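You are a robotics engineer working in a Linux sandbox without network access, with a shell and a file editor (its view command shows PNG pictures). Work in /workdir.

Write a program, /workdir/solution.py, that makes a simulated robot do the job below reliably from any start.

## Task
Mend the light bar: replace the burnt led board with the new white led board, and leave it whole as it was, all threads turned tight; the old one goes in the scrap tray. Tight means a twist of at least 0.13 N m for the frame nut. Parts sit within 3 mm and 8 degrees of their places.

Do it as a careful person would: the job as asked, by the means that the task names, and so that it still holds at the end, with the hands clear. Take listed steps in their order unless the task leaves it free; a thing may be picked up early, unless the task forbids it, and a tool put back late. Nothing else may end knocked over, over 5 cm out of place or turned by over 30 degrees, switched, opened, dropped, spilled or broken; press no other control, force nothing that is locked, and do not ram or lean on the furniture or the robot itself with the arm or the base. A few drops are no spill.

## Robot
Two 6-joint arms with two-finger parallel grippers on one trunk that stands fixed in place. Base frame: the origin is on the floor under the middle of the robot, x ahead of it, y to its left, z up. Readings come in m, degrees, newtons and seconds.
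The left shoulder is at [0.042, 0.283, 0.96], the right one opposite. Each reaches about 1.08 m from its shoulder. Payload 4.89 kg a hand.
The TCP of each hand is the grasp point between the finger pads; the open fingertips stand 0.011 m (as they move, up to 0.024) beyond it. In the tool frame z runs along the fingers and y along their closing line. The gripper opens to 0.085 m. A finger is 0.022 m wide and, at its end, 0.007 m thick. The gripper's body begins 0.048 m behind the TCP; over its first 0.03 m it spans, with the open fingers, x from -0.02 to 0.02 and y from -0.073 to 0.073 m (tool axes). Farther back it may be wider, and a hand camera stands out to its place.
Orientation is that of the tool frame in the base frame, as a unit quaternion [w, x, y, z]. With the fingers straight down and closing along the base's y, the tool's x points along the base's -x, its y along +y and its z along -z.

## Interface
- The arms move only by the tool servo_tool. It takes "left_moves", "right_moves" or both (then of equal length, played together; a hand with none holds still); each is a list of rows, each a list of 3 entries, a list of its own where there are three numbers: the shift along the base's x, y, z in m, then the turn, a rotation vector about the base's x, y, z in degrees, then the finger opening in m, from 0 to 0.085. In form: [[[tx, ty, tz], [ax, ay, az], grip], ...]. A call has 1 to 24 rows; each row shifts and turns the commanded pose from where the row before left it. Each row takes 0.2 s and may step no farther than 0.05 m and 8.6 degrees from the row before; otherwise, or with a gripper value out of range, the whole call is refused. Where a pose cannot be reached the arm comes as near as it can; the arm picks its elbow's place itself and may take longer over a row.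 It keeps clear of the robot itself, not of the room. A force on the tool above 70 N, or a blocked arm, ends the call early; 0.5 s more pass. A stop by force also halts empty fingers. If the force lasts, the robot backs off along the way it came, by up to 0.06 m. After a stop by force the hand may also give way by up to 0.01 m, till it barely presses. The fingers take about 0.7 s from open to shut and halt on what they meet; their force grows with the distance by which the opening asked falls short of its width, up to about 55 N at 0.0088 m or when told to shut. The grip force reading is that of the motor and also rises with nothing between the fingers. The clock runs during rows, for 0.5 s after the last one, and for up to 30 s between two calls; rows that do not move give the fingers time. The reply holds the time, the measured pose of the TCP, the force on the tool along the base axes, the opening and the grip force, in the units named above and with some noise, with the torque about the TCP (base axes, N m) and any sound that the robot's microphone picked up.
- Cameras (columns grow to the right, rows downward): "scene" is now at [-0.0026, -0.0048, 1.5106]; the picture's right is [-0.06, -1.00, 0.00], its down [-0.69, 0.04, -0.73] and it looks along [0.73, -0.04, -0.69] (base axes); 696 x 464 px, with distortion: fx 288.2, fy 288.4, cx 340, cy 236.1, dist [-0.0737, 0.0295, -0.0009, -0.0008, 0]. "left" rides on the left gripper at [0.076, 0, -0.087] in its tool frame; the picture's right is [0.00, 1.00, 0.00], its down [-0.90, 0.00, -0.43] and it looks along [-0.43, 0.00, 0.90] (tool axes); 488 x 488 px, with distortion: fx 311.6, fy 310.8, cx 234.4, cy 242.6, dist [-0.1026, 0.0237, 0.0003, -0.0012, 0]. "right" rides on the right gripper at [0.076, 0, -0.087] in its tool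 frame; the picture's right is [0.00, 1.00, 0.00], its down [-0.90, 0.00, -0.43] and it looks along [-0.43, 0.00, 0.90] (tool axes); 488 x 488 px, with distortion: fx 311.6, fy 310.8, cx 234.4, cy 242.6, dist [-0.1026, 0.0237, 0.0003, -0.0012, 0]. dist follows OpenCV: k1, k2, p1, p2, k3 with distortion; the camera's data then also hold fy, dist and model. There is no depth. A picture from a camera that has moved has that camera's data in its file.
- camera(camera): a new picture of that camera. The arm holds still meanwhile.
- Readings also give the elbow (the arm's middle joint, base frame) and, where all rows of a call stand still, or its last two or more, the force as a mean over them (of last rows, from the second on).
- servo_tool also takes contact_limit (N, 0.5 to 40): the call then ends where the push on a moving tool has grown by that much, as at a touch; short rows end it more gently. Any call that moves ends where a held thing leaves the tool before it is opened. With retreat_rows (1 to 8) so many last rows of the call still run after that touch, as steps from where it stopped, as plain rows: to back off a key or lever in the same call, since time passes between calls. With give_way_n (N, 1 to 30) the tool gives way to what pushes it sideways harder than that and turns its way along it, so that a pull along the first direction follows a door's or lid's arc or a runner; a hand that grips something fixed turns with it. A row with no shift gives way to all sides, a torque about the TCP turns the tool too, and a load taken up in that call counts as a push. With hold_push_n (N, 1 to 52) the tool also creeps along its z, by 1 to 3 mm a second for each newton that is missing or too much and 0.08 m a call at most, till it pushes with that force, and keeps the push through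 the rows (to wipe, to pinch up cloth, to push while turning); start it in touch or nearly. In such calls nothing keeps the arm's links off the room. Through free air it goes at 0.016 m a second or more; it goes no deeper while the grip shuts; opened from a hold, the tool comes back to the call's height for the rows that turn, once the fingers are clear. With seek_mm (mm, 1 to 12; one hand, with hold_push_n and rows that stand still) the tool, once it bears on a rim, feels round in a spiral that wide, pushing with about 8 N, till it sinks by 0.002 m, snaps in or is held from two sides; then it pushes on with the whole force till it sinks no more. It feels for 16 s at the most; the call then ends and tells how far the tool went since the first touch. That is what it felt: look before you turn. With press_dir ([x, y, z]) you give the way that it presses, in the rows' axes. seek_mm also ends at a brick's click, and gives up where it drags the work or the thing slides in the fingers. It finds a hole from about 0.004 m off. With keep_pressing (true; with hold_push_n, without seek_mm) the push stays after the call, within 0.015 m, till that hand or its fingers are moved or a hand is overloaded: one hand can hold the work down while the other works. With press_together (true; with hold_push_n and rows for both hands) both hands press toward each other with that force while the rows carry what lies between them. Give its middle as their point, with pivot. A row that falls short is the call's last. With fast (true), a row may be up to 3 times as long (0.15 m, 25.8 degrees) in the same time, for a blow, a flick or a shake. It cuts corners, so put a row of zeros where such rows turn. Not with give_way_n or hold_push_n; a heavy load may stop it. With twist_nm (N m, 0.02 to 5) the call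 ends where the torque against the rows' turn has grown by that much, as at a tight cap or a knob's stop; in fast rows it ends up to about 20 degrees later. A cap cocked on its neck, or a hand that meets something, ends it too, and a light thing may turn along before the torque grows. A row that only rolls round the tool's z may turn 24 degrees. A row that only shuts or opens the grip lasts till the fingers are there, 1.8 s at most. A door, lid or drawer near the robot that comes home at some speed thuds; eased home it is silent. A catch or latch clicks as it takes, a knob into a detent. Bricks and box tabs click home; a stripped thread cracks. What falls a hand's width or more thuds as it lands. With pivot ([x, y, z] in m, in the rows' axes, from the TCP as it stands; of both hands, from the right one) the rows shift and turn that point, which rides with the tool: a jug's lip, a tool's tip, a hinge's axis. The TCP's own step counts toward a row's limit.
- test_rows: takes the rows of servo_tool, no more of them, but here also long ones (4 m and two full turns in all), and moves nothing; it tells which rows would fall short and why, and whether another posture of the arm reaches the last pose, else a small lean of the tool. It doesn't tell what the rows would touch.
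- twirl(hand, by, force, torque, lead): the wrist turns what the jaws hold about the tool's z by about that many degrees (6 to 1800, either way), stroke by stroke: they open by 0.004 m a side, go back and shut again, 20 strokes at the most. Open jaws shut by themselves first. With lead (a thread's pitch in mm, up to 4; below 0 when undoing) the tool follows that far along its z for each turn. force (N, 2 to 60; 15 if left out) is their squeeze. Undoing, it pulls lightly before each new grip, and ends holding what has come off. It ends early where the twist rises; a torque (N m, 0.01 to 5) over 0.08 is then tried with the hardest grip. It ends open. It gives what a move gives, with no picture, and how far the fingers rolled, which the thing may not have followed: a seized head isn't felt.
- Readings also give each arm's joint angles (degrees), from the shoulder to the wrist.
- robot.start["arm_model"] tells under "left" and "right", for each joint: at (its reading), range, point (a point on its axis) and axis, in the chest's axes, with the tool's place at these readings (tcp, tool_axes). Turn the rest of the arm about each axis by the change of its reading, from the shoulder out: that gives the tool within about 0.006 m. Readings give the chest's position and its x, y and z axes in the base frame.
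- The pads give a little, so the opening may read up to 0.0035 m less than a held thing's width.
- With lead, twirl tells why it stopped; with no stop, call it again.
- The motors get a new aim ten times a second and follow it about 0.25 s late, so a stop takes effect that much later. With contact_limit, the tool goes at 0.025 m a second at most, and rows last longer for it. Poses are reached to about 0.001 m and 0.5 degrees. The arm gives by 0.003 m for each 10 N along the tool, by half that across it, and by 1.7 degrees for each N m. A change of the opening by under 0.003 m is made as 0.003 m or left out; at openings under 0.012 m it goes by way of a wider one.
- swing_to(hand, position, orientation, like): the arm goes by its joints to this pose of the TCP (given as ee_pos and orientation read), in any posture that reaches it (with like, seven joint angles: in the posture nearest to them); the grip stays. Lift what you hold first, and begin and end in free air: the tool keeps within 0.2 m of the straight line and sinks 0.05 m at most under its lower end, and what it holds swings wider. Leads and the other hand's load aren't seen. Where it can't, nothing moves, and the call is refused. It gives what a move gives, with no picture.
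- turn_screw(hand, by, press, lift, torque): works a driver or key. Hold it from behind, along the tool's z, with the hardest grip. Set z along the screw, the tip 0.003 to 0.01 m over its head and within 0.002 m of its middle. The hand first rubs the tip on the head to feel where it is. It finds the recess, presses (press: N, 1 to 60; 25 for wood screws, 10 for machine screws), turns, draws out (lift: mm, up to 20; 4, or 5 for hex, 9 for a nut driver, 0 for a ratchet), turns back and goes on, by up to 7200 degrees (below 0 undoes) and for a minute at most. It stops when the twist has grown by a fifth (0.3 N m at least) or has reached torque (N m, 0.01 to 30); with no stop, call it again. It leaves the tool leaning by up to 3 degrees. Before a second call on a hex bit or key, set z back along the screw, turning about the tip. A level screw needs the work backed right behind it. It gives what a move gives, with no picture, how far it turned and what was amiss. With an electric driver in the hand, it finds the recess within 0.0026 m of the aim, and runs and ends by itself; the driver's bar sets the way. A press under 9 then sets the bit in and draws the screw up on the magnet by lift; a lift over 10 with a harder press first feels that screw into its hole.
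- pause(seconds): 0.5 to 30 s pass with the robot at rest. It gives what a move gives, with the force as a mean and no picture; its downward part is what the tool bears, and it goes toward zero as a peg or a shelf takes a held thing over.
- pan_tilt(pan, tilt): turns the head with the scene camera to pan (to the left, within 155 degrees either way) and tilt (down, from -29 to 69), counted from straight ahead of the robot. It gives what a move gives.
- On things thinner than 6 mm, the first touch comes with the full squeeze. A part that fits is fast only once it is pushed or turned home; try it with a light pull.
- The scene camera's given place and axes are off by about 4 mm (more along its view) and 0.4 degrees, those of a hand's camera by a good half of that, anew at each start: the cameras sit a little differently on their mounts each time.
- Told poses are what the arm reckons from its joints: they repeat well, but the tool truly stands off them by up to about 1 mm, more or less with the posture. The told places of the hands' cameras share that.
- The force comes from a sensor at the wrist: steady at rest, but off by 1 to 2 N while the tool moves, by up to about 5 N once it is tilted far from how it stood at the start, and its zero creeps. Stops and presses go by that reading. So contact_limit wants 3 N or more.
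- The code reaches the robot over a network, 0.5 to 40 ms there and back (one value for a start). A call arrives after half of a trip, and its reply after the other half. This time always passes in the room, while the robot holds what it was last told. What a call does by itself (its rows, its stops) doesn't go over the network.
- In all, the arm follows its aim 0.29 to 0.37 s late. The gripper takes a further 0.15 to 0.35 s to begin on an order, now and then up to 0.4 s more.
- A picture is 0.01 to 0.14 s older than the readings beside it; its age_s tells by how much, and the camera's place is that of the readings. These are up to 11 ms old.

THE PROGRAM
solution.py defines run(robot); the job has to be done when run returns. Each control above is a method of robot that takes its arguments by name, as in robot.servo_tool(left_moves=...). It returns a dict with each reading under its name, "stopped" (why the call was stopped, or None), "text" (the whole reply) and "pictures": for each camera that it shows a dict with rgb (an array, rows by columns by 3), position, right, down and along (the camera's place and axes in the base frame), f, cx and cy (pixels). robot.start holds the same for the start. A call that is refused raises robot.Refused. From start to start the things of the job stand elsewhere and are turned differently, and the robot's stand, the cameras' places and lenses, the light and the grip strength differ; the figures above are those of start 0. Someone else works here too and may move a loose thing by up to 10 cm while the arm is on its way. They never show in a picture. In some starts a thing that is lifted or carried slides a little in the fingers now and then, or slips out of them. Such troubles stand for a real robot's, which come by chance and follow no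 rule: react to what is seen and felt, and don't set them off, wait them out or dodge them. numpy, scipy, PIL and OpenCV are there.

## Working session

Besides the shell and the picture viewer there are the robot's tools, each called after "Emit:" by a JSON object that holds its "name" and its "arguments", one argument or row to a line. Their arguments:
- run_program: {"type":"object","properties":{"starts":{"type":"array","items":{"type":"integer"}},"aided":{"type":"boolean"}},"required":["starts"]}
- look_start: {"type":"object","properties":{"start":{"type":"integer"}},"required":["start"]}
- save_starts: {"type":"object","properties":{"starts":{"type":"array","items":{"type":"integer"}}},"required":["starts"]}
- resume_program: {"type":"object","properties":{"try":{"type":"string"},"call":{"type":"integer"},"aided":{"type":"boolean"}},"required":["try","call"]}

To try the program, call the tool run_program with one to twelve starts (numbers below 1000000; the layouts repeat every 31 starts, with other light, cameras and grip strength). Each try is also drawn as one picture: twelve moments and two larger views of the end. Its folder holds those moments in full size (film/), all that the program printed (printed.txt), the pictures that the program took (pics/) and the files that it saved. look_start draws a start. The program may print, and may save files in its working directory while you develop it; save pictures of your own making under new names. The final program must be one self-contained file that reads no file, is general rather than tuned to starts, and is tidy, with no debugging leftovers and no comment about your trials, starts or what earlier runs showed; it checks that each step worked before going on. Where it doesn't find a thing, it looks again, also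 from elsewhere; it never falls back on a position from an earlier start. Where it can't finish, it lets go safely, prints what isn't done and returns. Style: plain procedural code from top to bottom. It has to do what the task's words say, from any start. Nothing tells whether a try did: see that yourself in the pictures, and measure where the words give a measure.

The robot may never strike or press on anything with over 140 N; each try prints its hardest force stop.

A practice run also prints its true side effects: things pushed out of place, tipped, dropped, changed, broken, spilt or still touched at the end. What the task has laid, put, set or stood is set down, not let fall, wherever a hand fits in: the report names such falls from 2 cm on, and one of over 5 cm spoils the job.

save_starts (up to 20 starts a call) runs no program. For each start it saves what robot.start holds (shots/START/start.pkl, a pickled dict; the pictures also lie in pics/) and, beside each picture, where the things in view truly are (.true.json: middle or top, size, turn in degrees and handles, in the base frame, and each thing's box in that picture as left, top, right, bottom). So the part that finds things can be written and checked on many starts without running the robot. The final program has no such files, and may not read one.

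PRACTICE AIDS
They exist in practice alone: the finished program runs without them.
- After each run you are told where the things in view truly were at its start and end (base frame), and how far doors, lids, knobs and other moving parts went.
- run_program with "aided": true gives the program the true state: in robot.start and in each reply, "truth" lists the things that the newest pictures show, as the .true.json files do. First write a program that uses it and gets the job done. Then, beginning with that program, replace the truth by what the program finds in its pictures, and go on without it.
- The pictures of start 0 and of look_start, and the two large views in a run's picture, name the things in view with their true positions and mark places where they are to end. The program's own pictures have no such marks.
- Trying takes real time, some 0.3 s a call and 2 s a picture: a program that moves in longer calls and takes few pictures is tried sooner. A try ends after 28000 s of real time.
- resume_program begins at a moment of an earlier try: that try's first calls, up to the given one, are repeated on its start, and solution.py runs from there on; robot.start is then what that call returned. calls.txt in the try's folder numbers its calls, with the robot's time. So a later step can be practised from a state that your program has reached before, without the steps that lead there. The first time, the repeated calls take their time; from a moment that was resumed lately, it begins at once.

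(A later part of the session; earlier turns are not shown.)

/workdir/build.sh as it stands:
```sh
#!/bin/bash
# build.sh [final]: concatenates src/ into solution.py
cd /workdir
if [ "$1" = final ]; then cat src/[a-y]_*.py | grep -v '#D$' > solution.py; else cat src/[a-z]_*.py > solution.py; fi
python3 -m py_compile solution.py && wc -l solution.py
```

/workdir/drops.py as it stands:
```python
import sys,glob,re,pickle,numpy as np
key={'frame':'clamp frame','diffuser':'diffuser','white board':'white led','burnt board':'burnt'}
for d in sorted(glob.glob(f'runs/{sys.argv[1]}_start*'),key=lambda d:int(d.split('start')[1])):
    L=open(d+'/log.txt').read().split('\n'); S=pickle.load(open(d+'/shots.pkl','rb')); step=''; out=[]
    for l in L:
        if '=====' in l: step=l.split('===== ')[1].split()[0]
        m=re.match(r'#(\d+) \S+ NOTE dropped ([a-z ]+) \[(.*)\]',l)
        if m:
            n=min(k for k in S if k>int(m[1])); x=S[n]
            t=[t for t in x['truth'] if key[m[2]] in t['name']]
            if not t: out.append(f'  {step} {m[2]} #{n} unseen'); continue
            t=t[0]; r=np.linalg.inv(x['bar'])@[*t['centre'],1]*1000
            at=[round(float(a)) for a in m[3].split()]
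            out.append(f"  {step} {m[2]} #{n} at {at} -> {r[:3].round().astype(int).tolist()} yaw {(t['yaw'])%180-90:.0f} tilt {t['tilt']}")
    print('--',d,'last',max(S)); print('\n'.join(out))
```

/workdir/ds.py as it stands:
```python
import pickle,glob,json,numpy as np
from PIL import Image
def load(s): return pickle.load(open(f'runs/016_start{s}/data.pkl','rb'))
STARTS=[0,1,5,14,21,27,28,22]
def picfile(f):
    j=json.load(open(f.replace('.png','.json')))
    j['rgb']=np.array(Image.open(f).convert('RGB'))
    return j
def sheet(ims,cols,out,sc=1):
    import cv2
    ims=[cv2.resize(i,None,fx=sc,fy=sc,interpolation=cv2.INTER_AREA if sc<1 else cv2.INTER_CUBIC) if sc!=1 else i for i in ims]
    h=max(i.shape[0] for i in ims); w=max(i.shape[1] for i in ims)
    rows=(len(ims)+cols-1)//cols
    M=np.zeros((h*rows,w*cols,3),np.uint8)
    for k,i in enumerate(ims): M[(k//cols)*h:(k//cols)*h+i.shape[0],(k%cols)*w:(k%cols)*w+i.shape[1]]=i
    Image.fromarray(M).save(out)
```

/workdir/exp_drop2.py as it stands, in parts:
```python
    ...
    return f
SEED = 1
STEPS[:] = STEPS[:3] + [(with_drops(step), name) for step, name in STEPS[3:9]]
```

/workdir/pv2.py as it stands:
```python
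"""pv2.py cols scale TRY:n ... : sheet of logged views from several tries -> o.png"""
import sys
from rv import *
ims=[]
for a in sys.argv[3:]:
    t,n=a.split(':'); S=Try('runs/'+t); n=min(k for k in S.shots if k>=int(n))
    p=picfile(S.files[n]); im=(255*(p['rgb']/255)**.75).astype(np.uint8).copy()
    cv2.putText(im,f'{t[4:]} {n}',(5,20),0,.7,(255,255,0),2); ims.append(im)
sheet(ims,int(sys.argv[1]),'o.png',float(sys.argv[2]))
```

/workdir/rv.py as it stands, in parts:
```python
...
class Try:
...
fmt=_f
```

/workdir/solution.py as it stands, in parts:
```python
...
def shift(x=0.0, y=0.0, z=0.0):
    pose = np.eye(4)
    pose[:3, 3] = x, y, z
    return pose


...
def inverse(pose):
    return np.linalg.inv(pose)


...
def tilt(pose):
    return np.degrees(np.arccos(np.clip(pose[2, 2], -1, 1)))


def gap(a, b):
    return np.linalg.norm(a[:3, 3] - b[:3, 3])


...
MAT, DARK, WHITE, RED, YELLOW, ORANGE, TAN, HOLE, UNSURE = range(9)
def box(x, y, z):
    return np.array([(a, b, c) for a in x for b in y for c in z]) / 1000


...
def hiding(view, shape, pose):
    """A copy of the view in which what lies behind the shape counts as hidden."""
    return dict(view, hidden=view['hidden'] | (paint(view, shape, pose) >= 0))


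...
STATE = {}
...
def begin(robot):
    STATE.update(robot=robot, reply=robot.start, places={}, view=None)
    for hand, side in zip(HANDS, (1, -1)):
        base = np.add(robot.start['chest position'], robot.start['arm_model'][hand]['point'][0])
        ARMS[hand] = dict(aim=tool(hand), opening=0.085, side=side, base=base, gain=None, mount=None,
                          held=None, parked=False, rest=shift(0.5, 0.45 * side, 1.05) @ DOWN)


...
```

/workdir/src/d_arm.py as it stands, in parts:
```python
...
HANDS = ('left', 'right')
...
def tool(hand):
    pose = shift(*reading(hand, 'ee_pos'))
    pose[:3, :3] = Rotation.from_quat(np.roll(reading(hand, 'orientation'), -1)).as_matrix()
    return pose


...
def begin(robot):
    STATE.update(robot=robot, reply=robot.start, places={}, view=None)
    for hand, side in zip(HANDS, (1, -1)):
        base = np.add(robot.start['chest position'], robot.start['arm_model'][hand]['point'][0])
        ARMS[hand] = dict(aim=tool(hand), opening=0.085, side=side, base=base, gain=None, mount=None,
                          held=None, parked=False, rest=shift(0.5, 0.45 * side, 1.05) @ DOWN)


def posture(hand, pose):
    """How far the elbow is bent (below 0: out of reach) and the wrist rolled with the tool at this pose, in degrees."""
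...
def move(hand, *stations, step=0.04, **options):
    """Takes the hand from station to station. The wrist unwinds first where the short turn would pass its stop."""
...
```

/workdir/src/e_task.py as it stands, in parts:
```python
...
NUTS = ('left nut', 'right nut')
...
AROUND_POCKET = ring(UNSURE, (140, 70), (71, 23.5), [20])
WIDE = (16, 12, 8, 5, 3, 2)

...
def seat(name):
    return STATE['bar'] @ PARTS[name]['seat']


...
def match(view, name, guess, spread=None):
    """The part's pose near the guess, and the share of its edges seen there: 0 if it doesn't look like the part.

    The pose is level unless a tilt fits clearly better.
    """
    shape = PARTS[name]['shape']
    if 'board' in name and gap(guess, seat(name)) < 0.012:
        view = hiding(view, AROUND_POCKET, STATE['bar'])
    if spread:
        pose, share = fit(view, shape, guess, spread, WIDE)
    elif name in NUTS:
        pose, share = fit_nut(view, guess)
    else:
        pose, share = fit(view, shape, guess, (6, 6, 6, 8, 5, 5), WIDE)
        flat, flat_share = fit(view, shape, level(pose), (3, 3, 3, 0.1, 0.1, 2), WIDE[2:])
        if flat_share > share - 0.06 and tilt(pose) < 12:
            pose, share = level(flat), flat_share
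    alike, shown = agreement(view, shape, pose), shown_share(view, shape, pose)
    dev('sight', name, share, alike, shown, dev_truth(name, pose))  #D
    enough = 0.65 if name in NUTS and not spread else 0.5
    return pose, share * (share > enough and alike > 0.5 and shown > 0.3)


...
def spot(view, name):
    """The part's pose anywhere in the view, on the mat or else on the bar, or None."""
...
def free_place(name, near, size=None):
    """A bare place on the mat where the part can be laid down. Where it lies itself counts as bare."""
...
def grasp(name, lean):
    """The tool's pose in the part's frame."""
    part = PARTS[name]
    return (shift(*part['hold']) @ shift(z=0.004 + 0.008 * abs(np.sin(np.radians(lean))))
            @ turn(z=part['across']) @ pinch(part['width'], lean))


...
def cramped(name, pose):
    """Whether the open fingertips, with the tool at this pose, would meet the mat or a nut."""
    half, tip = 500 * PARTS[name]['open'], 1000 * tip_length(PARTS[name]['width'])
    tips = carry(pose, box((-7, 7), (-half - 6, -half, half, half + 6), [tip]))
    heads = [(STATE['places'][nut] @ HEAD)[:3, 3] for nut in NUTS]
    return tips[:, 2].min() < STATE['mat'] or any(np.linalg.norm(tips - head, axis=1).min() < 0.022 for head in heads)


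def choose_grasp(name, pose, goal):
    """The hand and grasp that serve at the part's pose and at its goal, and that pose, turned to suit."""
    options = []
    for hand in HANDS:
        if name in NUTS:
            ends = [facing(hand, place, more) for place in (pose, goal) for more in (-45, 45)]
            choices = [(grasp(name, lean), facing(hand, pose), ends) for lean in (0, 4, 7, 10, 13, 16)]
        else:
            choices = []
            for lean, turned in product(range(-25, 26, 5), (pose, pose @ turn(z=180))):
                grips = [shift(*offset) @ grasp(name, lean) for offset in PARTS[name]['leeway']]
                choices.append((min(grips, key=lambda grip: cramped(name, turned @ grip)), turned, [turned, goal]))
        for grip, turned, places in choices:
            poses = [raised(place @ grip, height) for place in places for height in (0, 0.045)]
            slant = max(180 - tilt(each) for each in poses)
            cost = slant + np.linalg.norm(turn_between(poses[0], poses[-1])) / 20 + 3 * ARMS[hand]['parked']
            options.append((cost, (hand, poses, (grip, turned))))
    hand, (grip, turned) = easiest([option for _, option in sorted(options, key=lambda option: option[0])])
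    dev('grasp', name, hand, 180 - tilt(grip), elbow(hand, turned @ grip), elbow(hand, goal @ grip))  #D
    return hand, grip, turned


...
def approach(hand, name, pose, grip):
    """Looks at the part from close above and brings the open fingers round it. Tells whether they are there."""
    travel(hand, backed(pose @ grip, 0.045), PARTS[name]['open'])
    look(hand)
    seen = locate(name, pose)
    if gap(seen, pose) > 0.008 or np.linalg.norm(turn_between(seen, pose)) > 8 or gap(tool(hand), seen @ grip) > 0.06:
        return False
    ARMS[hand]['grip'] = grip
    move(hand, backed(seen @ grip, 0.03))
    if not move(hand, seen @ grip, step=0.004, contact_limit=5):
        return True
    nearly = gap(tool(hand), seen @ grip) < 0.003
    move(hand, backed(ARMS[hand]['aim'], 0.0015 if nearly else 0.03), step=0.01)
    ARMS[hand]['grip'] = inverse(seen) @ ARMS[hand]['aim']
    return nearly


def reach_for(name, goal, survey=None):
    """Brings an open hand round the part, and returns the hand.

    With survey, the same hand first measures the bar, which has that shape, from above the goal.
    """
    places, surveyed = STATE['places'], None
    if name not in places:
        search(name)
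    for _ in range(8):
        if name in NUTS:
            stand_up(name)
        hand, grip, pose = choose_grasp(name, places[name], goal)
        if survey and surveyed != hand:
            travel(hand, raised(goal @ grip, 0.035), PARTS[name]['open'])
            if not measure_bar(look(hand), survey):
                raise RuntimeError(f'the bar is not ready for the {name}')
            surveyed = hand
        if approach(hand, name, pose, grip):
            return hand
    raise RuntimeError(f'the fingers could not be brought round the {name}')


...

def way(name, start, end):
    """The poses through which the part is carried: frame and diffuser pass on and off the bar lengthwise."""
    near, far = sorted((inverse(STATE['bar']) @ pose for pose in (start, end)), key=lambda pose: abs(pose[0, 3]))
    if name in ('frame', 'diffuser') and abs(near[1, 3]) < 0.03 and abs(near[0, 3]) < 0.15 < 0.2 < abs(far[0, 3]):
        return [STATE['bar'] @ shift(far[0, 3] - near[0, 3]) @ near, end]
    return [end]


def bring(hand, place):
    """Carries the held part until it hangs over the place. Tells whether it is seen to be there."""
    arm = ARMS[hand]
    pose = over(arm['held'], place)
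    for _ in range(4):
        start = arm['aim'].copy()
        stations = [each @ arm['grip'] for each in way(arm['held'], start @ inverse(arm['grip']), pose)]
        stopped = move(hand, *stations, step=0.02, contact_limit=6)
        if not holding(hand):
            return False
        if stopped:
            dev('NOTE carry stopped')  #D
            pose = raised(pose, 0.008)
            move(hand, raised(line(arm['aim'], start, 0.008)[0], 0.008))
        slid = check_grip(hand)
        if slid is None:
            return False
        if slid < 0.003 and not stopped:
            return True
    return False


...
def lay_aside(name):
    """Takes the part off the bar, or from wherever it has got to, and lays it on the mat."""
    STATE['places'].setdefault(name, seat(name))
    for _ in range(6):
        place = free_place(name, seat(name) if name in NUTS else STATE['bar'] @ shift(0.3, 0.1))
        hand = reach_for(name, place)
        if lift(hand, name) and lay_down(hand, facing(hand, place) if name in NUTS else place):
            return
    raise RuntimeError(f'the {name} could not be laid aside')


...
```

```bash
cd /workdir && python3 - <<'EOF'
p='src/e_task.py'; s=open(p).read()
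def rep(a,b,n=1):
    global s
    assert s.count(a)==n,(a,s.count(a)); s=s.replace(a,b)
rep('''        view = hiding(view, AROUND_POCKET, STATE['bar'])
''','''        view = hiding(view, AROUND_POCKET, STATE['bar'])
    if name == 'frame' and spread:
        view = hiding(view, BODY_ENDS, STATE['bar'])
''')
rep("WIDE = (16","BODY_ENDS = [(UNSURE, box((s * 92, s * 104), (-28, 28), [20])) for s in (-1, 1)]\nWIDE = (16")
open(p,'w').write(s)
EOF
cat > t29.py <<'EOF'
from rv import *
import rv
for run,n,name in (('028_start6',274,'diffuser'),('028_start21',280,'diffuser'),('028_start22',293,'diffuser'),('028_start27',289,'diffuser'),('028_start3',400,'white board'),('028_start13',347,'white board')):
    class R: start=pickle.load(open(f'shots/{int(run[9:])%31}/start.pkl','rb'))
    begin(R); S=Try('runs/'+run); v=S.view(n); rv.dev=lambda *a:None
    q=spot(v,name); STATE['places'][name]=q
    rv.look_over=lambda *a:(print('look',a),v)[1]
    try: place=free_place(name,STATE['bar']@shift(.3,.1))
    except RuntimeError as e: print(e); place=STATE['bar']@shift(.24,0)
    hand,grip,turned=choose_grasp(name,q,place)
    print(run,fmt(q),(inverse(STATE['bar'])@place)[:2,3],hand,grip[:3,3]*1000,round(180-tilt(turned@grip)),cramped(name,turned@grip))
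EOF
python3 t29.py 2>&1 | uniq | cut -c1-170| grep -v ^look; ./build.sh && cat exp_drop2.py >> solution.py && python3 -m py_compile solution.py
```

```text
028_start6 [0.8274 0.1561 0.7701 h89.1 t29.0] [ 0.24 -0.  ] left [-13.    -0.    32.02] 29 False
028_start21 [0.7854 0.1658 0.7711 h74.6 t28.2] [0.24 0.  ] left [-13.    -0.    29.02] 28 False
028_start22 [0.7123 0.1644 0.7723 h93.8 t21.2] [0.21 0.1 ] left [10.34  0.   29.64] 21 False
028_start27 [0.8377 0.1580 0.7735 h88.2 t36.9] [0.24 0.  ] left [12.   -0.   32.02] 37 False
Traceback (most recent call last):
  File "/workdir/t29.py", line 10, in <module>
    hand,grip,turned=choose_grasp(name,q,place)
                     ~~~~~~~~~~~~^^^^^^^^^^^^^^
  File "<string>", line 312, in choose_grasp
  File "<string>", line 56, in easiest
RuntimeError: it is out of reach
1401 solution.py
```

```bash
cd /workdir && cat > t30.py <<'EOF'
from rv import *
import rv
run,n,name='028_start3',400,'white board'
class R: start=pickle.load(open(f'shots/3/start.pkl','rb'))
begin(R); S=Try('runs/'+run); v=S.view(n); rv.dev=lambda *a:None
q=spot(v,name); STATE['places'][name]=q; print(fmt(q),q[:3,2])
rv.look_over=lambda *a:v
place=free_place(name,STATE['bar']@shift(.3,.1)); print(fmt(place))
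for lean in (-25,0,25):
    g=grasp(name,lean)
    print(lean,(q@g)[:3,2],[np.round(posture(h,p@g)).tolist() for h in HANDS for p in (q,place)])
EOF
python3 t30.py
```

```text
[0.8631 0.1275 0.7703 h92.0 t37.5] [0.61 0.02 0.79]
[0.8249 0.1894 0.7582 h90.3 t0.0]
-25 [-0.89 -0.03 -0.46] [[-116.0, 5.0], [15.0, 6.0], [-180.0, -9.0], [-82.0, -25.0]]
0 [-0.61 -0.02 -0.79] [[-56.0, 9.0], [64.0, 7.0], [-118.0, -17.0], [-28.0, -30.0]]
25 [-0.22 -0.01 -0.98] [[12.0, 12.0], [88.0, 8.0], [-57.0, -22.0], [29.0, -31.0]]
```

```bash
cd /workdir && sed -i 's/product(range(-25, 26, 5)/product(range(-40, 41, 5)/' src/e_task.py && python3 t29.py 2>&1 | uniq | cut -c1-170| grep -v ^look | tail -2; ./build.sh && cat exp_drop2.py >> solution.py && python3 -m py_compile solution.py
```

```text
028_start3 [0.8631 0.1275 0.7703 h92.0 t37.5] [0.  0.1] left [-0.   10.2  30.17] 7 False
028_start13 [0.9220 0.0961 0.7852 h91.0 t16.7] [0.12 0.1 ] left [-0.   0.  28.9] 17 False
1401 solution.py
```

Emit:
{"name": "run_program", "arguments": {
  "starts": [74,45,0,3,6,8,13,21,22,24,27,29],
  "aided": true
}}

```text
start 74: the program ran to its end; ended at 1149 s after 511 calls; force stops 0; side effects: none; picture: runs/029_start74/film.png
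truly, at the start (base frame, m): white led board middle [0.904, -0.063, 0.803], turned -111.0 degrees; opal diffuser middle [0.87, 0.09, 0.791], turned -90.0 degrees; clamp frame middle [0.87, 0.09, 0.788], turned -90.0 degrees; frame nut middle [0.87, 0.176, 0.803], turned -90.0 degrees; frame nut middle [0.87, 0.004, 0.803], turned -90.0 degrees; lightbar scrap top [0.872, -0.165, 0.764], turned -90.0 degrees; scrap tray middle [0.872, -0.165, 0.773], turned -90.0 degrees; light bar board middle [0.825, 0.09, 0.759], turned -90.0 degrees
truly, at the end (base frame, m): opal diffuser middle [0.871, 0.091, 0.791], turned -90.0 degrees; clamp frame middle [0.87, 0.091, 0.788], turned -90.0 degrees; frame nut middle [0.773, 0.22, 0.77], turned -90.0 degrees; frame nut middle [0.791, -0.038, 0.77], turned -50.0 degrees; burnt led board middle [0.872, -0.165, 0.771], turned -90.0 degrees; lightbar scrap top [0.872, -0.165, 0.764], turned -90.0 degrees
truly, parts that move: right clamp knob turns from 0 (shut) to 120 (open) degrees: 0 at the start, 0 to 0 on the way, 0 at the end; touch panel turns from 21 (shut) to 50 (open) degrees: 20.7 at the start, 20.7 to 20.7 on the way, 20.7 at the end; left clamp knob turns from 0 (shut) to 120 (open) degrees: 0 at the start, 0 to 0 on the way, 0 at the end; near dimmer dial turns from -120 (shut) to 120 (open) degrees: 0 at the start, 0 to 0 on the way, 0 at the end; near light head turns from -20 (shut) to 30 (open) degrees: 0 at the start, 0 to 0 on the way, 0 at the end; right spring contact slides from 0 (shut) to 4 (open) mm: -0 at the start, -0 to -0 on the way, -0 at the end; left spring contact slides from 0 (shut) to 4 (open) mm: -0 at the start, -0 to -0 on the way, -0 at the end; near light switch turns from -12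 (shut) to 12 (open) degrees: 12 at the start, 12 to 12 on the way, 12 at the end
The light bar is mended.

start 45: the program ran to its end; ended at 1118 s after 512 calls; force stops 0; side effects: none; picture: runs/029_start45/film.png
truly, at the start (base frame, m): white led board middle [0.682, -0.119, 0.769], turned 82.0 degrees; opal diffuser middle [0.82, 0.09, 0.791], turned -90.0 degrees; clamp frame middle [0.82, 0.09, 0.788], turned -90.0 degrees; frame nut middle [0.82, 0.176, 0.803], turned -90.0 degrees; frame nut middle [0.82, 0.004, 0.803], turned -90.0 degrees; lightbar scrap top [0.822, -0.165, 0.764], turned -90.0 degrees; scrap tray middle [0.822, -0.165, 0.773], turned -90.0 degrees; light bar board middle [0.775, 0.09, 0.759], turned -90.0 degrees; light bar housing middle [0.82, 0.09, 0.779], turned -90.0 degrees; sticky notes middle [0.97, 0.36, 0.755], turned -97.0 degrees; mug middle [0.98, 0.5, 0.797], turned -30.0 degrees; stylus middle [0.966, -0.3, 0.753], turned -78.0 degrees; light bar leaflet middle [0.976, 0.09, 0.883], turned -90.0 degrees; rechargeable battery middle [0.925, 0.585, 0.775], turned -90.0 degrees
truly, at the end (base frame, m): opal diffuser middle [0.82, 0.089, 0.791], turned -90.0 degrees; clamp frame middle [0.82, 0.089, 0.788], turned -90.0 degrees; frame nut middle [0.742, 0.176, 0.77], turned -55.0 degrees; frame nut middle [0.742, 0.004, 0.77], turned -49.0 degrees; burnt led board middle [0.822, -0.164, 0.771], turned -90.0 degrees; lightbar scrap top [0.822, -0.165, 0.764], turned -90.0 degrees
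truly, parts that move: near dimmer dial turns from -120 (shut) to 120 (open) degrees: 0 at the start, 0 to 0 on the way, 0 at the end; near light switch turns from -12 (shut) to 12 (open) degrees: 12 at the start, 12 to 12 on the way, 12 at the end; near light head turns from -20 (shut) to 30 (open) degrees: 0 at the start, 0 to 0 on the way, 0 at the end; touch panel turns from 21 (shut) to 50 (open) degrees: 20.7 at the start, 20.7 to 20.7 on the way, 20.7 at the end
The light bar is mended.

start 0: the program ran to its end; ended at 1100 s after 532 calls; force stops 0; side effects: none; picture: runs/029_start0/film.png
truly, at the start (base frame, m): white led board middle [0.717, -0.17, 0.775], turned -90.0 degrees; opal diffuser middle [0.82, 0.09, 0.791], turned -90.0 degrees; clamp frame middle [0.82, 0.09, 0.788], turned -90.0 degrees; frame nut middle [0.82, 0.176, 0.803], turned -90.0 degrees; frame nut middle [0.82, 0.004, 0.803], turned -90.0 degrees; lightbar scrap top [0.822, -0.165, 0.764], turned -90.0 degrees; scrap tray middle [0.822, -0.165, 0.773], turned -90.0 degrees; light bar board middle [0.775, 0.09, 0.759], turned -90.0 degrees
truly, at the end (base frame, m): opal diffuser middle [0.82, 0.087, 0.791], turned -90.0 degrees; clamp frame middle [0.82, 0.087, 0.788], turned -90.0 degrees; frame nut middle [0.743, 0.173, 0.77], turned -55.0 degrees; frame nut middle [0.742, 0.001, 0.77], turned -49.0 degrees; burnt led board middle [0.821, -0.168, 0.771], turned -90.0 degrees; lightbar scrap top [0.822, -0.168, 0.764], turned -90.0 degrees
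truly, parts that move: near dimmer dial turns from -120 (shut) to 120 (open) degrees: 0 at the start, 0 to 0 on the way, 0 at the end; near light head turns from -20 (shut) to 30 (open) degrees: 0 at the start, 0 to 0 on the way, 0 at the end; near light switch turns from -12 (shut) to 12 (open) degrees: 12 at the start, 12 to 12 on the way, 12 at the end; touch panel turns from 21 (shut) to 50 (open) degrees: 20.7 at the start, 20.7 to 20.7 on the way, 20.7 at the end
The light bar is mended.

start 3: the program ran to its end; ended at 652 s after 254 calls; force stops 0; side effects: none; picture: runs/029_start3/film.png
truly, at the start (base frame, m): white led board middle [0.782, 0.039, 0.767], turned 90.0 degrees; opal diffuser middle [0.92, 0.19, 0.791], turned -90.0 degrees; clamp frame middle [0.92, 0.19, 0.788], turned -90.0 degrees; frame nut middle [0.92, 0.276, 0.803], turned -90.0 degrees; frame nut middle [0.92, 0.104, 0.803], turned -90.0 degrees; lightbar scrap top [0.922, -0.065, 0.764], turned -90.0 degrees
truly, at the end (base frame, m): white led board middle [0.782, 0.039, 0.767], turned 90.0 degrees; opal diffuser middle [0.955, 0.304, 0.786], turned -80.0 degrees; clamp frame middle [0.825, 0.43, 0.765], turned -90.0 degrees; frame nut middle [0.842, 0.276, 0.77], turned -46.0 degrees; frame nut middle [0.842, 0.104, 0.77], turned -58.0 degrees; burnt led board middle [0.92, 0.19, 0.773], turned -90.0 degrees; lightbar scrap top [0.922, -0.065, 0.764], turned -90.0 degrees
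truly, parts that move: near dimmer dial turns from -120 (shut) to 120 (open) degrees: 0 at the start, 0 to 0 on the way, 0 at the end; near light head turns from -20 (shut) to 30 (open) degrees: 0 at the start, 0 to 0 on the way, 0 at the end; near light switch turns from -12 (shut) to 12 (open) degrees: 12 at the start, 12 to 12 on the way, 12 at the end
Stopped because it is out of reach.
Not done: lay aside diffuser, scrap burnt board, put on white board, put on diffuser, put on frame

start 6: the program ran to its end; ended at 1061 s after 503 calls; force stops 0; side effects: none; picture: runs/029_start6/film.png
truly, at the start (base frame, m): white led board middle [0.849, -0.055, 0.767], turned -4.0 degrees; opal diffuser middle [0.87, 0.09, 0.791], turned -90.0 degrees; clamp frame middle [0.87, 0.09, 0.788], turned -90.0 degrees; frame nut middle [0.87, 0.176, 0.803], turned -90.0 degrees; frame nut middle [0.87, 0.004, 0.803], turned -90.0 degrees; lightbar scrap top [0.854, -0.203, 0.764], turned 85.0 degrees; scrap tray middle [0.854, -0.203, 0.773], turned 85.0 degrees; light bar board middle [0.825, 0.09, 0.759], turned -90.0 degrees; light bar housing middle [0.87, 0.09, 0.779], turned -90.0 degrees
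truly, at the end (base frame, m): opal diffuser middle [0.869, 0.09, 0.791], turned -90.0 degrees; clamp frame middle [0.869, 0.09, 0.788], turned -90.0 degrees; frame nut middle [0.792, 0.175, 0.77], turned -55.0 degrees; frame nut middle [0.787, -0.013, 0.77], turned -27.0 degrees; burnt led board middle [0.854, -0.203, 0.771], turned -95.0 degrees; lightbar scrap top [0.854, -0.203, 0.764], turned 85.0 degrees
truly, parts that move: near dimmer dial turns from -120 (shut) to 120 (open) degrees: 0 at the start, 0 to 0 on the way, 0 at the end; near light switch turns from -12 (shut) to 12 (open) degrees: 12 at the start, 12 to 12 on the way, 12 at the end; near light head turns from -20 (shut) to 30 (open) degrees: 0 at the start, 0 to 0 on the way, 0 at the end; touch panel turns from 21 (shut) to 50 (open) degrees: 20.7 at the start, 20.7 to 20.7 on the way, 20.7 at the end
The light bar is mended.

start 8: the program ran to its end; ended at 1092 s after 501 calls; force stops 0; side effects: none; picture: runs/029_start8/film.png
truly, at the start (base frame, m): white led board middle [0.794, -0.21, 0.772], turned 90.0 degrees; opal diffuser middle [0.87, -0.01, 0.791], turned -90.0 degrees; clamp frame middle [0.87, -0.01, 0.788], turned -90.0 degrees; frame nut middle [0.87, 0.076, 0.803], turned -90.0 degrees; frame nut middle [0.87, -0.096, 0.803], turned -90.0 degrees; lightbar scrap top [0.872, -0.265, 0.764], turned -90.0 degrees; scrap tray middle [0.872, -0.265, 0.773], turned -90.0 degrees
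truly, at the end (base frame, m): opal diffuser middle [0.869, -0.009, 0.791], turned -90.0 degrees; clamp frame middle [0.869, -0.009, 0.788], turned -90.0 degrees; frame nut middle [0.792, 0.076, 0.77], turned -43.0 degrees; frame nut middle [0.794, -0.096, 0.77], turned -47.0 degrees; burnt led board middle [0.872, -0.265, 0.771], turned -90.0 degrees; lightbar scrap top [0.872, -0.265, 0.764], turned -90.0 degrees
truly, parts that move: near dimmer dial turns from -120 (shut) to 120 (open) degrees: 0 at the start, 0 to 0 on the way, 0 at the end; near light switch turns from -12 (shut) to 12 (open) degrees: 12 at the start, 12 to 12 on the way, 12 at the end; near light head turns from -20 (shut) to 30 (open) degrees: 0 at the start, 0 to 0 on the way, 0 at the end; touch panel turns from 21 (shut) to 50 (open) degrees: 20.7 at the start, 20.7 to 20.7 on the way, 20.7 at the end
The light bar is mended.

start 13: the program ran to its end; ended at 681 s after 301 calls; force stops 0; side effects: none; picture: runs/029_start13/film.png
truly, at the start (base frame, m): white led board middle [0.826, -0.188, 0.772], turned 88.0 degrees; opal diffuser middle [0.92, 0.14, 0.791], turned -90.0 degrees; clamp frame middle [0.92, 0.14, 0.788], turned -90.0 degrees; frame nut middle [0.92, 0.226, 0.803], turned -90.0 degrees; frame nut middle [0.92, 0.054, 0.803], turned -90.0 degrees; lightbar scrap top [0.818, 0.015, 0.764], turned 84.0 degrees; scrap tray middle [0.818, 0.015, 0.773], turned 84.0 degrees
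truly, at the end (base frame, m): white led board middle [0.826, -0.188, 0.772], turned 88.0 degrees; opal diffuser middle [0.871, 0.249, 0.781], turned -109.0 degrees; clamp frame middle [0.826, 0.38, 0.765], turned -90.0 degrees; frame nut middle [0.822, 0.235, 0.77], turned -97.0 degrees; frame nut middle [0.843, 0.139, 0.77], turned -38.0 degrees; burnt led board middle [0.92, 0.139, 0.773], turned -90.0 degrees; lightbar scrap top [0.818, 0.015, 0.764], turned 84.0 degrees
truly, parts that move: near light head turns from -20 (shut) to 30 (open) degrees: 0 at the start, 0 to 0 on the way, 0 at the end; near light switch turns from -12 (shut) to 12 (open) degrees: 12 at the start, 12 to 12 on the way, 12 at the end; near dimmer dial turns from -120 (shut) to 120 (open) degrees: 0 at the start, 0 to 0 on the way, 0 at the end
Stopped because the fingers could not be brought round the diffuser.
Not done: lay aside diffuser, scrap burnt board, put on white board, put on diffuser, put on frame

start 21: the program ran to its end; ended at 1091 s after 525 calls; force stops 0; side effects: none; picture: runs/029_start21/film.png
truly, at the start (base frame, m): white led board middle [0.692, -0.232, 0.772], turned -107.0 degrees; opal diffuser middle [0.82, 0.04, 0.791], turned -90.0 degrees; clamp frame middle [0.82, 0.04, 0.788], turned -90.0 degrees; frame nut middle [0.82, 0.126, 0.803], turned -90.0 degrees; frame nut middle [0.82, -0.046, 0.803], turned -90.0 degrees; lightbar scrap top [0.822, -0.215, 0.764], turned -90.0 degrees; scrap tray middle [0.822, -0.215, 0.773], turned -90.0 degrees; light bar board middle [0.775, 0.04, 0.759], turned -90.0 degrees; stylus middle [0.966, -0.35, 0.753], turned -78.0 degrees; light bar housing middle [0.82, 0.04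, 0.779], turned -90.0 degrees
truly, at the end (base frame, m): opal diffuser middle [0.819, 0.04, 0.791], turned -90.0 degrees; clamp frame middle [0.819, 0.04, 0.788], turned -90.0 degrees; frame nut middle [0.743, 0.126, 0.77], turned -41.0 degrees; frame nut middle [0.743, -0.046, 0.77], turned -42.0 degrees; burnt led board middle [0.822, -0.215, 0.771], turned -90.0 degrees; lightbar scrap top [0.822, -0.215, 0.764], turned -90.0 degrees
truly, parts that move: near dimmer dial turns from -120 (shut) to 120 (open) degrees: 0 at the start, 0 to 0 on the way, 0 at the end; near light head turns from -20 (shut) to 30 (open) degrees: 0 at the start, 0 to 0 on the way, 0 at the end; near light switch turns from -12 (shut) to 12 (open) degrees: 12 at the start, 12 to 12 on the way, 12 at the end
The light bar is mended.

start 22: the program ran to its end; ended at 1119 s after 512 calls; force stops 0; side effects: none; picture: runs/029_start22/film.png
truly, at the start (base frame, m): white led board middle [0.634, -0.11, 0.769], turned 89.0 degrees; opal diffuser middle [0.77, 0.19, 0.791], turned -90.0 degrees; clamp frame middle [0.77, 0.19, 0.788], turned -90.0 degrees; frame nut middle [0.77, 0.276, 0.803], turned -90.0 degrees; frame nut middle [0.77, 0.104, 0.803], turned -90.0 degrees; lightbar scrap top [0.772, -0.065, 0.764], turned -90.0 degrees; light bar board middle [0.725, 0.19, 0.759], turned -90.0 degrees; light bar housing middle [0.77, 0.19, 0.779], turned -90.0 degrees; scrap tray middle [0.772, -0.065, 0.773], turned -90.0 degrees
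truly, at the end (base frame, m): opal diffuser middle [0.77, 0.19, 0.791], turned -90.0 degrees; clamp frame middle [0.77, 0.19, 0.788], turned -90.0 degrees; frame nut middle [0.674, 0.275, 0.77], turned -104.0 degrees; frame nut middle [0.692, 0.104, 0.77], turned -44.0 degrees; burnt led board middle [0.772, -0.065, 0.771], turned -90.0 degrees; lightbar scrap top [0.772, -0.065, 0.764], turned -90.0 degrees
truly, parts that move: near dimmer dial turns from -120 (shut) to 120 (open) degrees: 0 at the start, 0 to 0 on the way, 0 at the end; near light switch turns from -12 (shut) to 12 (open) degrees: 12 at the start, 12 to 12 on the way, 12 at the end; near light head turns from -20 (shut) to 30 (open) degrees: 0 at the start, 0 to 0 on the way, 0 at the end
The light bar is mended.

start 24: the program ran to its end; ended at 924 s after 428 calls; force stops 0; side effects: none; picture: runs/029_start24/film.png
truly, at the start (base frame, m): white led board middle [0.638, -0.215, 0.768], turned -89.0 degrees; opal diffuser middle [0.77, 0.14, 0.791], turned -90.0 degrees; clamp frame middle [0.77, 0.14, 0.788], turned -90.0 degrees; frame nut middle [0.77, 0.226, 0.803], turned -90.0 degrees; frame nut middle [0.77, 0.054, 0.803], turned -90.0 degrees; lightbar scrap top [0.761, -0.095, 0.764], turned 93.0 degrees; mug middle [0.93, 0.55, 0.797], turned -30.0 degrees; sticky notes middle [0.92, 0.41, 0.755], turned -97.0 degrees; rechargeable battery middle [0.875, 0.635, 0.775], turned -90.0 degrees; scrap tray middle [0.761, -0.095, 0.773], turned 93.0 degrees; light bar housing middle [0.77, 0.14, 0.779], turned -90.0 degrees; light bar board middle [0.725, 0.14, 0.759], turned -90.0 degrees; rechargeable battery middle [0.875, 0.67, 0.775], turned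 -90.0 degrees; right spring contact middle [0.879, 0.744, 0.824], slid to -0.0 (shut 0.0, open 0.004); light bar leaflet middle [0.926, 0.14, 0.883], turned -90.0 degrees; left spring contact middle [0.879, 0.766, 0.824], slid to -0.0 (shut 0.0, open 0.004)
truly, at the end (base frame, m): white led board middle [0.771, 0.14, 0.773], turned -90.0 degrees; opal diffuser middle [0.808, 0.244, 0.786], turned -81.0 degrees; clamp frame middle [0.676, 0.381, 0.765], turned -90.0 degrees; frame nut middle [0.694, 0.226, 0.77], turned -52.0 degrees; frame nut middle [0.693, 0.054, 0.77], turned -67.0 degrees; burnt led board middle [0.761, -0.095, 0.771], turned -87.0 degrees; lightbar scrap top [0.761, -0.095, 0.764], turned 93.0 degrees
truly, parts that move: right spring contact slides from 0 (shut) to 4 (open) mm: -0 at the start, -0 to -0 on the way, -0 at the end; left spring contact slides from 0 (shut) to 4 (open) mm: -0 at the start, -0 to -0 on the way, -0 at the end; near dimmer dial turns from -120 (shut) to 120 (open) degrees: 0 at the start, 0 to 0 on the way, 0 at the end; near light head turns from -20 (shut) to 30 (open) degrees: 0 at the start, 0 to 0 on the way, 0 at the end; near light switch turns from -12 (shut) to 12 (open) degrees: 12 at the start, 12 to 12 on the way, 12 at the end; right clamp knob turns from 0 (shut) to 120 (open) degrees: 0 at the start, 0 to 0 on the way, 0 at the end
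Stopped because the left arm was stopped: it fell short.
Not done: put on diffuser, put on frame

start 27: the program ran to its end; ended at 1143 s after 532 calls; force stops 0; side effects: none; picture: runs/029_start27/film.png
truly, at the start (base frame, m): white led board middle [0.767, -0.22, 0.775], turned -90.0 degrees; opal diffuser middle [0.87, 0.04, 0.791], turned -90.0 degrees; clamp frame middle [0.87, 0.04, 0.788], turned -90.0 degrees; frame nut middle [0.87, 0.126, 0.803], turned -90.0 degrees; frame nut middle [0.87, -0.046, 0.803], turned -90.0 degrees; lightbar scrap top [0.849, -0.186, 0.764], turned -93.0 degrees; scrap tray middle [0.849, -0.186, 0.773], turned -93.0 degrees
truly, at the end (base frame, m): opal diffuser middle [0.869, 0.04, 0.791], turned -90.0 degrees; clamp frame middle [0.869, 0.04, 0.788], turned -90.0 degrees; frame nut middle [0.792, 0.126, 0.77], turned -41.0 degrees; frame nut middle [0.792, -0.045, 0.77], turned -44.0 degrees; burnt led board middle [0.848, -0.186, 0.771], turned -93.0 degrees; lightbar scrap top [0.849, -0.186, 0.764], turned -93.0 degrees
truly, parts that move: near dimmer dial turns from -120 (shut) to 120 (open) degrees: 0 at the start, 0 to 0 on the way, 0 at the end; near light head turns from -20 (shut) to 30 (open) degrees: 0 at the start, 0 to 0 on the way, 0 at the end; near light switch turns from -12 (shut) to 12 (open) degrees: 12 at the start, 12 to 12 on the way, 12 at the end
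The light bar is mended.

start 29: the program ran to its end; ended at 945 s after 432 calls; force stops 0; side effects: none; picture: runs/029_start29/film.png
truly, at the start (base frame, m): white led board middle [0.767, -0.27, 0.775], turned -90.0 degrees; opal diffuser middle [0.87, -0.01, 0.791], turned -90.0 degrees; clamp frame middle [0.87, -0.01, 0.788], turned -90.0 degrees; frame nut middle [0.87, 0.076, 0.803], turned -90.0 degrees; frame nut middle [0.87, -0.096, 0.803], turned -90.0 degrees; lightbar scrap top [0.872, -0.265, 0.764], turned -90.0 degrees; scrap tray middle [0.872, -0.265, 0.773], turned -90.0 degrees; light bar board middle [0.825, -0.01, 0.759], turned -90.0 degrees
truly, at the end (base frame, m): white led board middle [0.87, -0.01, 0.773], turned -91.0 degrees; opal diffuser middle [0.878, 0.038, 0.802], turned -98.0 degrees; clamp frame middle [0.774, 0.23, 0.765], turned -90.0 degrees; frame nut middle [0.791, 0.076, 0.77], turned -43.0 degrees; frame nut middle [0.79, -0.097, 0.77], turned -50.0 degrees; burnt led board middle [0.872, -0.265, 0.771], turned -90.0 degrees; lightbar scrap top [0.872, -0.265, 0.764], turned -90.0 degrees
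truly, parts that move: near dimmer dial turns from -120 (shut) to 120 (open) degrees: 0 at the start, 0 to 0 on the way, 0 at the end; near light switch turns from -12 (shut) to 12 (open) degrees: 12 at the start, 12 to 12 on the way, 12 at the end; near light head turns from -20 (shut) to 30 (open) degrees: 0 at the start, 0 to 0 on the way, 0 at the end; touch panel turns from 21 (shut) to 50 (open) degrees: 20.7 at the start, 20.7 to 20.7 on the way, 20.7 at the end
Stopped because it is out of reach.
Not done: put on diffuser, put on frame
```

```bash
cd /workdir; python3 drops.py 029 | awk '/^--/{d=$2; next} $NF>17 || /diffuser/ {print substr(d,10), $0}'; python3 pv2.py 4 .9 029_start3:254 029_start13:290 029_start24:420 029_start29:428
```

```text
start0   lay_aside diffuser #248 at [153, 0] -> [154, 6, 34] yaw -2 tilt 14
start0   put_on diffuser #397 at [36, 0] -> [43, 0, 51] yaw 1 tilt 7
start3   lay_aside diffuser #248 at [117, 1] -> [114, -35, 28] yaw 10 tilt 47
start6   lay_aside diffuser #238 at [12, 1] -> [17, 0, 43] yaw -2 tilt 6
start6   scrap burnt board #279 at [-84, 5] -> [-86, 16, 38] yaw 0 tilt 34
start6   put_on white board #322 at [-95, 13] -> [-118, 32, 18] yaw 47 tilt 36
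start6   put_on diffuser #391 at [175, 0] -> [173, 0, 23] yaw 0 tilt 7
start8   lay_aside diffuser #244 at [71, 1] -> [61, 2, 57] yaw 1 tilt 9
start8   put_on white board #324 at [-39, 16] -> [-38, 46, 18] yaw 0 tilt 33
start8   put_on diffuser #390 at [164, 0] -> [163, -7, 33] yaw 2 tilt 13
start13   lay_aside diffuser #247 at [113, 1] -> [109, 50, 22] yaw -19 tilt 26
start21   lay_aside diffuser #249 at [150, 2] -> [152, 0, 34] yaw 1 tilt 14
start21   scrap burnt board #290 at [-66, 1] -> [-59, 11, 34] yaw -10 tilt 34
start21   put_on white board #332 at [-110, 51] -> [-110, 51, 20] yaw -9 tilt 44
start21   put_on diffuser #400 at [29, 0] -> [185, 0, 23] yaw 0 tilt 6
start22   lay_aside diffuser #247 at [105, 1] -> [106, 51, 23] yaw -13 tilt 25
start22   put_on white board #333 at [-66, 29] -> [-67, 38, 20] yaw 0 tilt 46
start22   put_on diffuser #400 at [18, 0] -> [16, -5, 43] yaw 0 tilt 6
start24   lay_aside diffuser #248 at [160, 1] -> [158, 1, 33] yaw -1 tilt 13
start24   put_on diffuser #413 at [89, 0] -> [105, -36, 26] yaw 9 tilt 47
start27   lay_aside diffuser #251 at [28, 0] -> [26, -3, 41] yaw -2 tilt 21
start27   put_on diffuser #418 at [157, 0] -> [156, 4, 34] yaw -1 tilt 13
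start29   lay_aside diffuser #260 at [160, 0] -> [161, -5, 34] yaw 2 tilt 13
start29   put_on diffuser #426 at [50, 0] -> [48, -8, 43] yaw -8 tilt 28
start45   lay_aside diffuser #246 at [35, 1] -> [35, 7, 42] yaw 4 tilt 32
start45   put_on white board #330 at [-28, 18] -> [-25, 45, 17] yaw 0 tilt 33
start45   put_on diffuser #395 at [91, 0] -> [103, -1, 56] yaw 3 tilt 21
start74   lay_aside diffuser #291 at [103, 0] -> [106, 60, 17] yaw -28 tilt 9
start74   put_on diffuser #399 at [156, 0] -> [156, 5, 35] yaw -2 tilt 13Traceback (most recent call last):
  File "/workdir/pv2.py", line 6, in <module>
    t,n=a.split(':'); S=Try('runs/'+t); n=min(k for k in S.shots if k>=int(n))
                                          ~~~^^^^^^^^^^^^^^^^^^^^^^^^^^^^^^^^^
ValueError: min() iterable argument is empty
```

View /workdir/o.png

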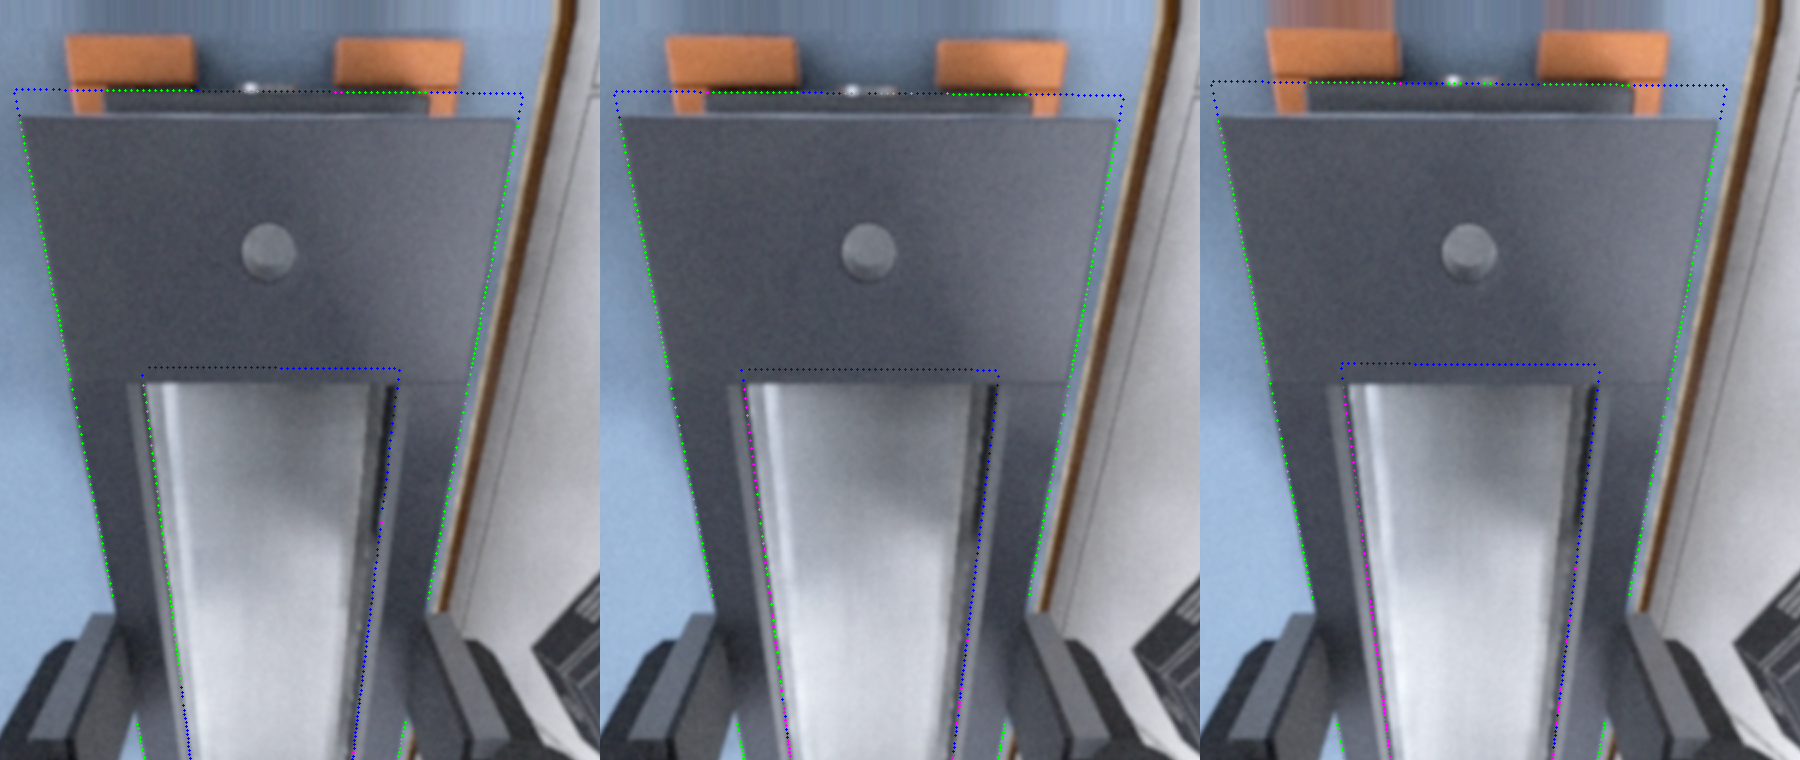

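```bash
cd /workdir && python3 pv2.py 4 .9 029_start3:248 029_start13:290 029_start24:413 029_start29:426; awk '{k=substr($1,2)+0} k>=247 && k<275' runs/029_start13/log.txt | awk '!($3=="sight" && $5<0.9)' | grep -v '      \. .* e \[' | cut -c1-170 | cut -d' ' -f1,3- | sed 's/  */ /g' | awk '{k=$1 $2} k!=p {print} {p=k}' | head -16
```

```text
#247 search diffuser
#247 sight diffuser 0.99 0.98 0.90 [0.8745 0.2468 0.7690 h71.1 t25.3] err [-0.92 -0.65 -2.06] dyaw 0.1 tilt 26
#250 free diffuser [0.8255 0.3796 0.7589 h90.2 t0.0] 5115.97
#250 grasp diffuser left 0.00 82.13 45.42
#253 sight diffuser 0.99 0.98 0.92 [0.8751 0.2471 0.7705 h71.0 t26.2] err [-0.47 -0.25 -0.68] dyaw 0.0 tilt 26
#255 . l 8 {'contact_limit': 5} [864.30 263.30 802.50] e op 56.00 F [0.20 -2.10 -0.30] Tz 0.12 el 83.20 STOP stopped in row 8 (left hand): the force on the t
#256 grasp diffuser left 0.00 82.73 45.42
#259 sight diffuser 0.99 0.99 0.93 [0.8751 0.2473 0.7706 h71.0 t26.0] err [-0.42 -0.09 -0.53] dyaw 0.0 tilt 26
#261 . l 8 {'contact_limit': 5} [863.90 263.30 802.50] e op 56.00 F [0.60 -2.10 -0.80] Tz 0.10 el 83.40 STOP stopped in row 8 (left hand): the force on the t
#262 grasp diffuser left 0.00 82.59 45.42
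#265 sight diffuser 1.00 0.99 0.93 [0.8754 0.2475 0.7707 h71.1 t26.0] err [-0.14 0.14 -0.36] dyaw 0.1 tilt 26
#267 . l 8 {'contact_limit': 5} [865.40 264.40 802.40] e op 56.00 F [0.70 -1.40 0.10] Tz 0.08 el 83.00 STOP stopped in row 8 (left hand): the force on the to
#268 grasp diffuser left 0.00 82.55 45.42
#271 sight diffuser 0.98 0.99 0.93 [0.8752 0.2472 0.7708 h71.1 t26.0] err [-0.35 -0.18 -0.34] dyaw 0.1 tilt 26
#273 . l 8 {'contact_limit': 5} [864.50 263.70 802.40] e op 56.00 F [0.40 -1.90 -0.90] Tz 0.09 el 83.20 STOP stopped in row 8 (left hand): the force on the t
#274 grasp diffuser left 0.00 82.64 45.42
```

View /workdir/o.png

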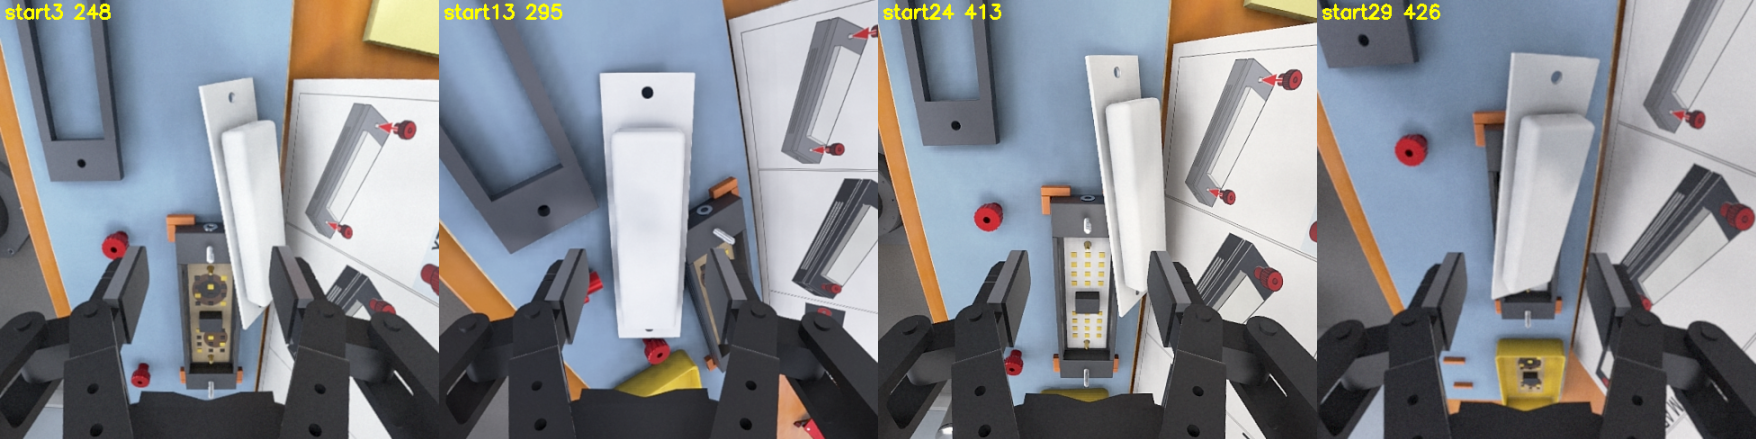

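```bash
cd /workdir && python3 - <<'EOF'
p='src/e_task.py'; s=open(p).read()
def rep(a,b,n=1):
    global s
    assert s.count(a)==n,(a,s.count(a)); s=s.replace(a,b)
rep(s[s.index("def way("):s.index("def bring(")],"")
rep('''        stations = [each @ arm['grip'] for each in way(arm['held'], start @ inverse(arm['grip']), pose)]
        stopped = move(hand, *stations, step=0.02, contact_limit=6)''','''        stopped = move(hand, pose @ arm['grip'], step=0.02, contact_limit=6)''')
rep("seat(name) if name in NUTS else STATE['bar'] @ shift(0.3, 0.1))","seat(name) @ shift(0.24 if name in ('frame', 'diffuser') else 0))")
rep('''    """Whether the open fingertips, with the tool at this pose, would meet the mat or a nut."""''',
    '''    """Whether the open fingertips, with the tool at this pose, would meet the mat, a nut or what they met before."""''')
rep('''    return tips[:, 2].min() < STATE['mat'] or any(np.linalg.norm(tips - head, axis=1).min() < 0.022 for head in heads)
''','''    return (tips[:, 2].min() < STATE['mat'] or any(np.linalg.norm(tips - head, axis=1).min() < 0.022 for head in heads)
            or any(gap(pose, blocked) < 0.012 for blocked in STATE['blocked']))
''')
rep('''    nearly = gap(tool(hand), seen @ grip) < 0.003
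''','''    nearly = gap(tool(hand), seen @ grip) < 0.003
    STATE['blocked'].append(seen @ grip)
''')
rep('''    places, surveyed = STATE['places'], None
''','''    places, surveyed = STATE['places'], None
    STATE['blocked'].clear()
''')
open(p,'w').write(s)
p='src/d_arm.py'; s=open(p).read()
rep("places={}, view=None)","places={}, blocked=[], view=None)"); open(p,'w').write(s)
p='exp_drop2.py'; s=open(p).read()
rep("SEED = 1","SEED = 2"); open(p,'w').write(s)
EOF
./build.sh && cat exp_drop2.py >> solution.py && python3 -m py_compile solution.py
```

```text
1395 solution.py
```

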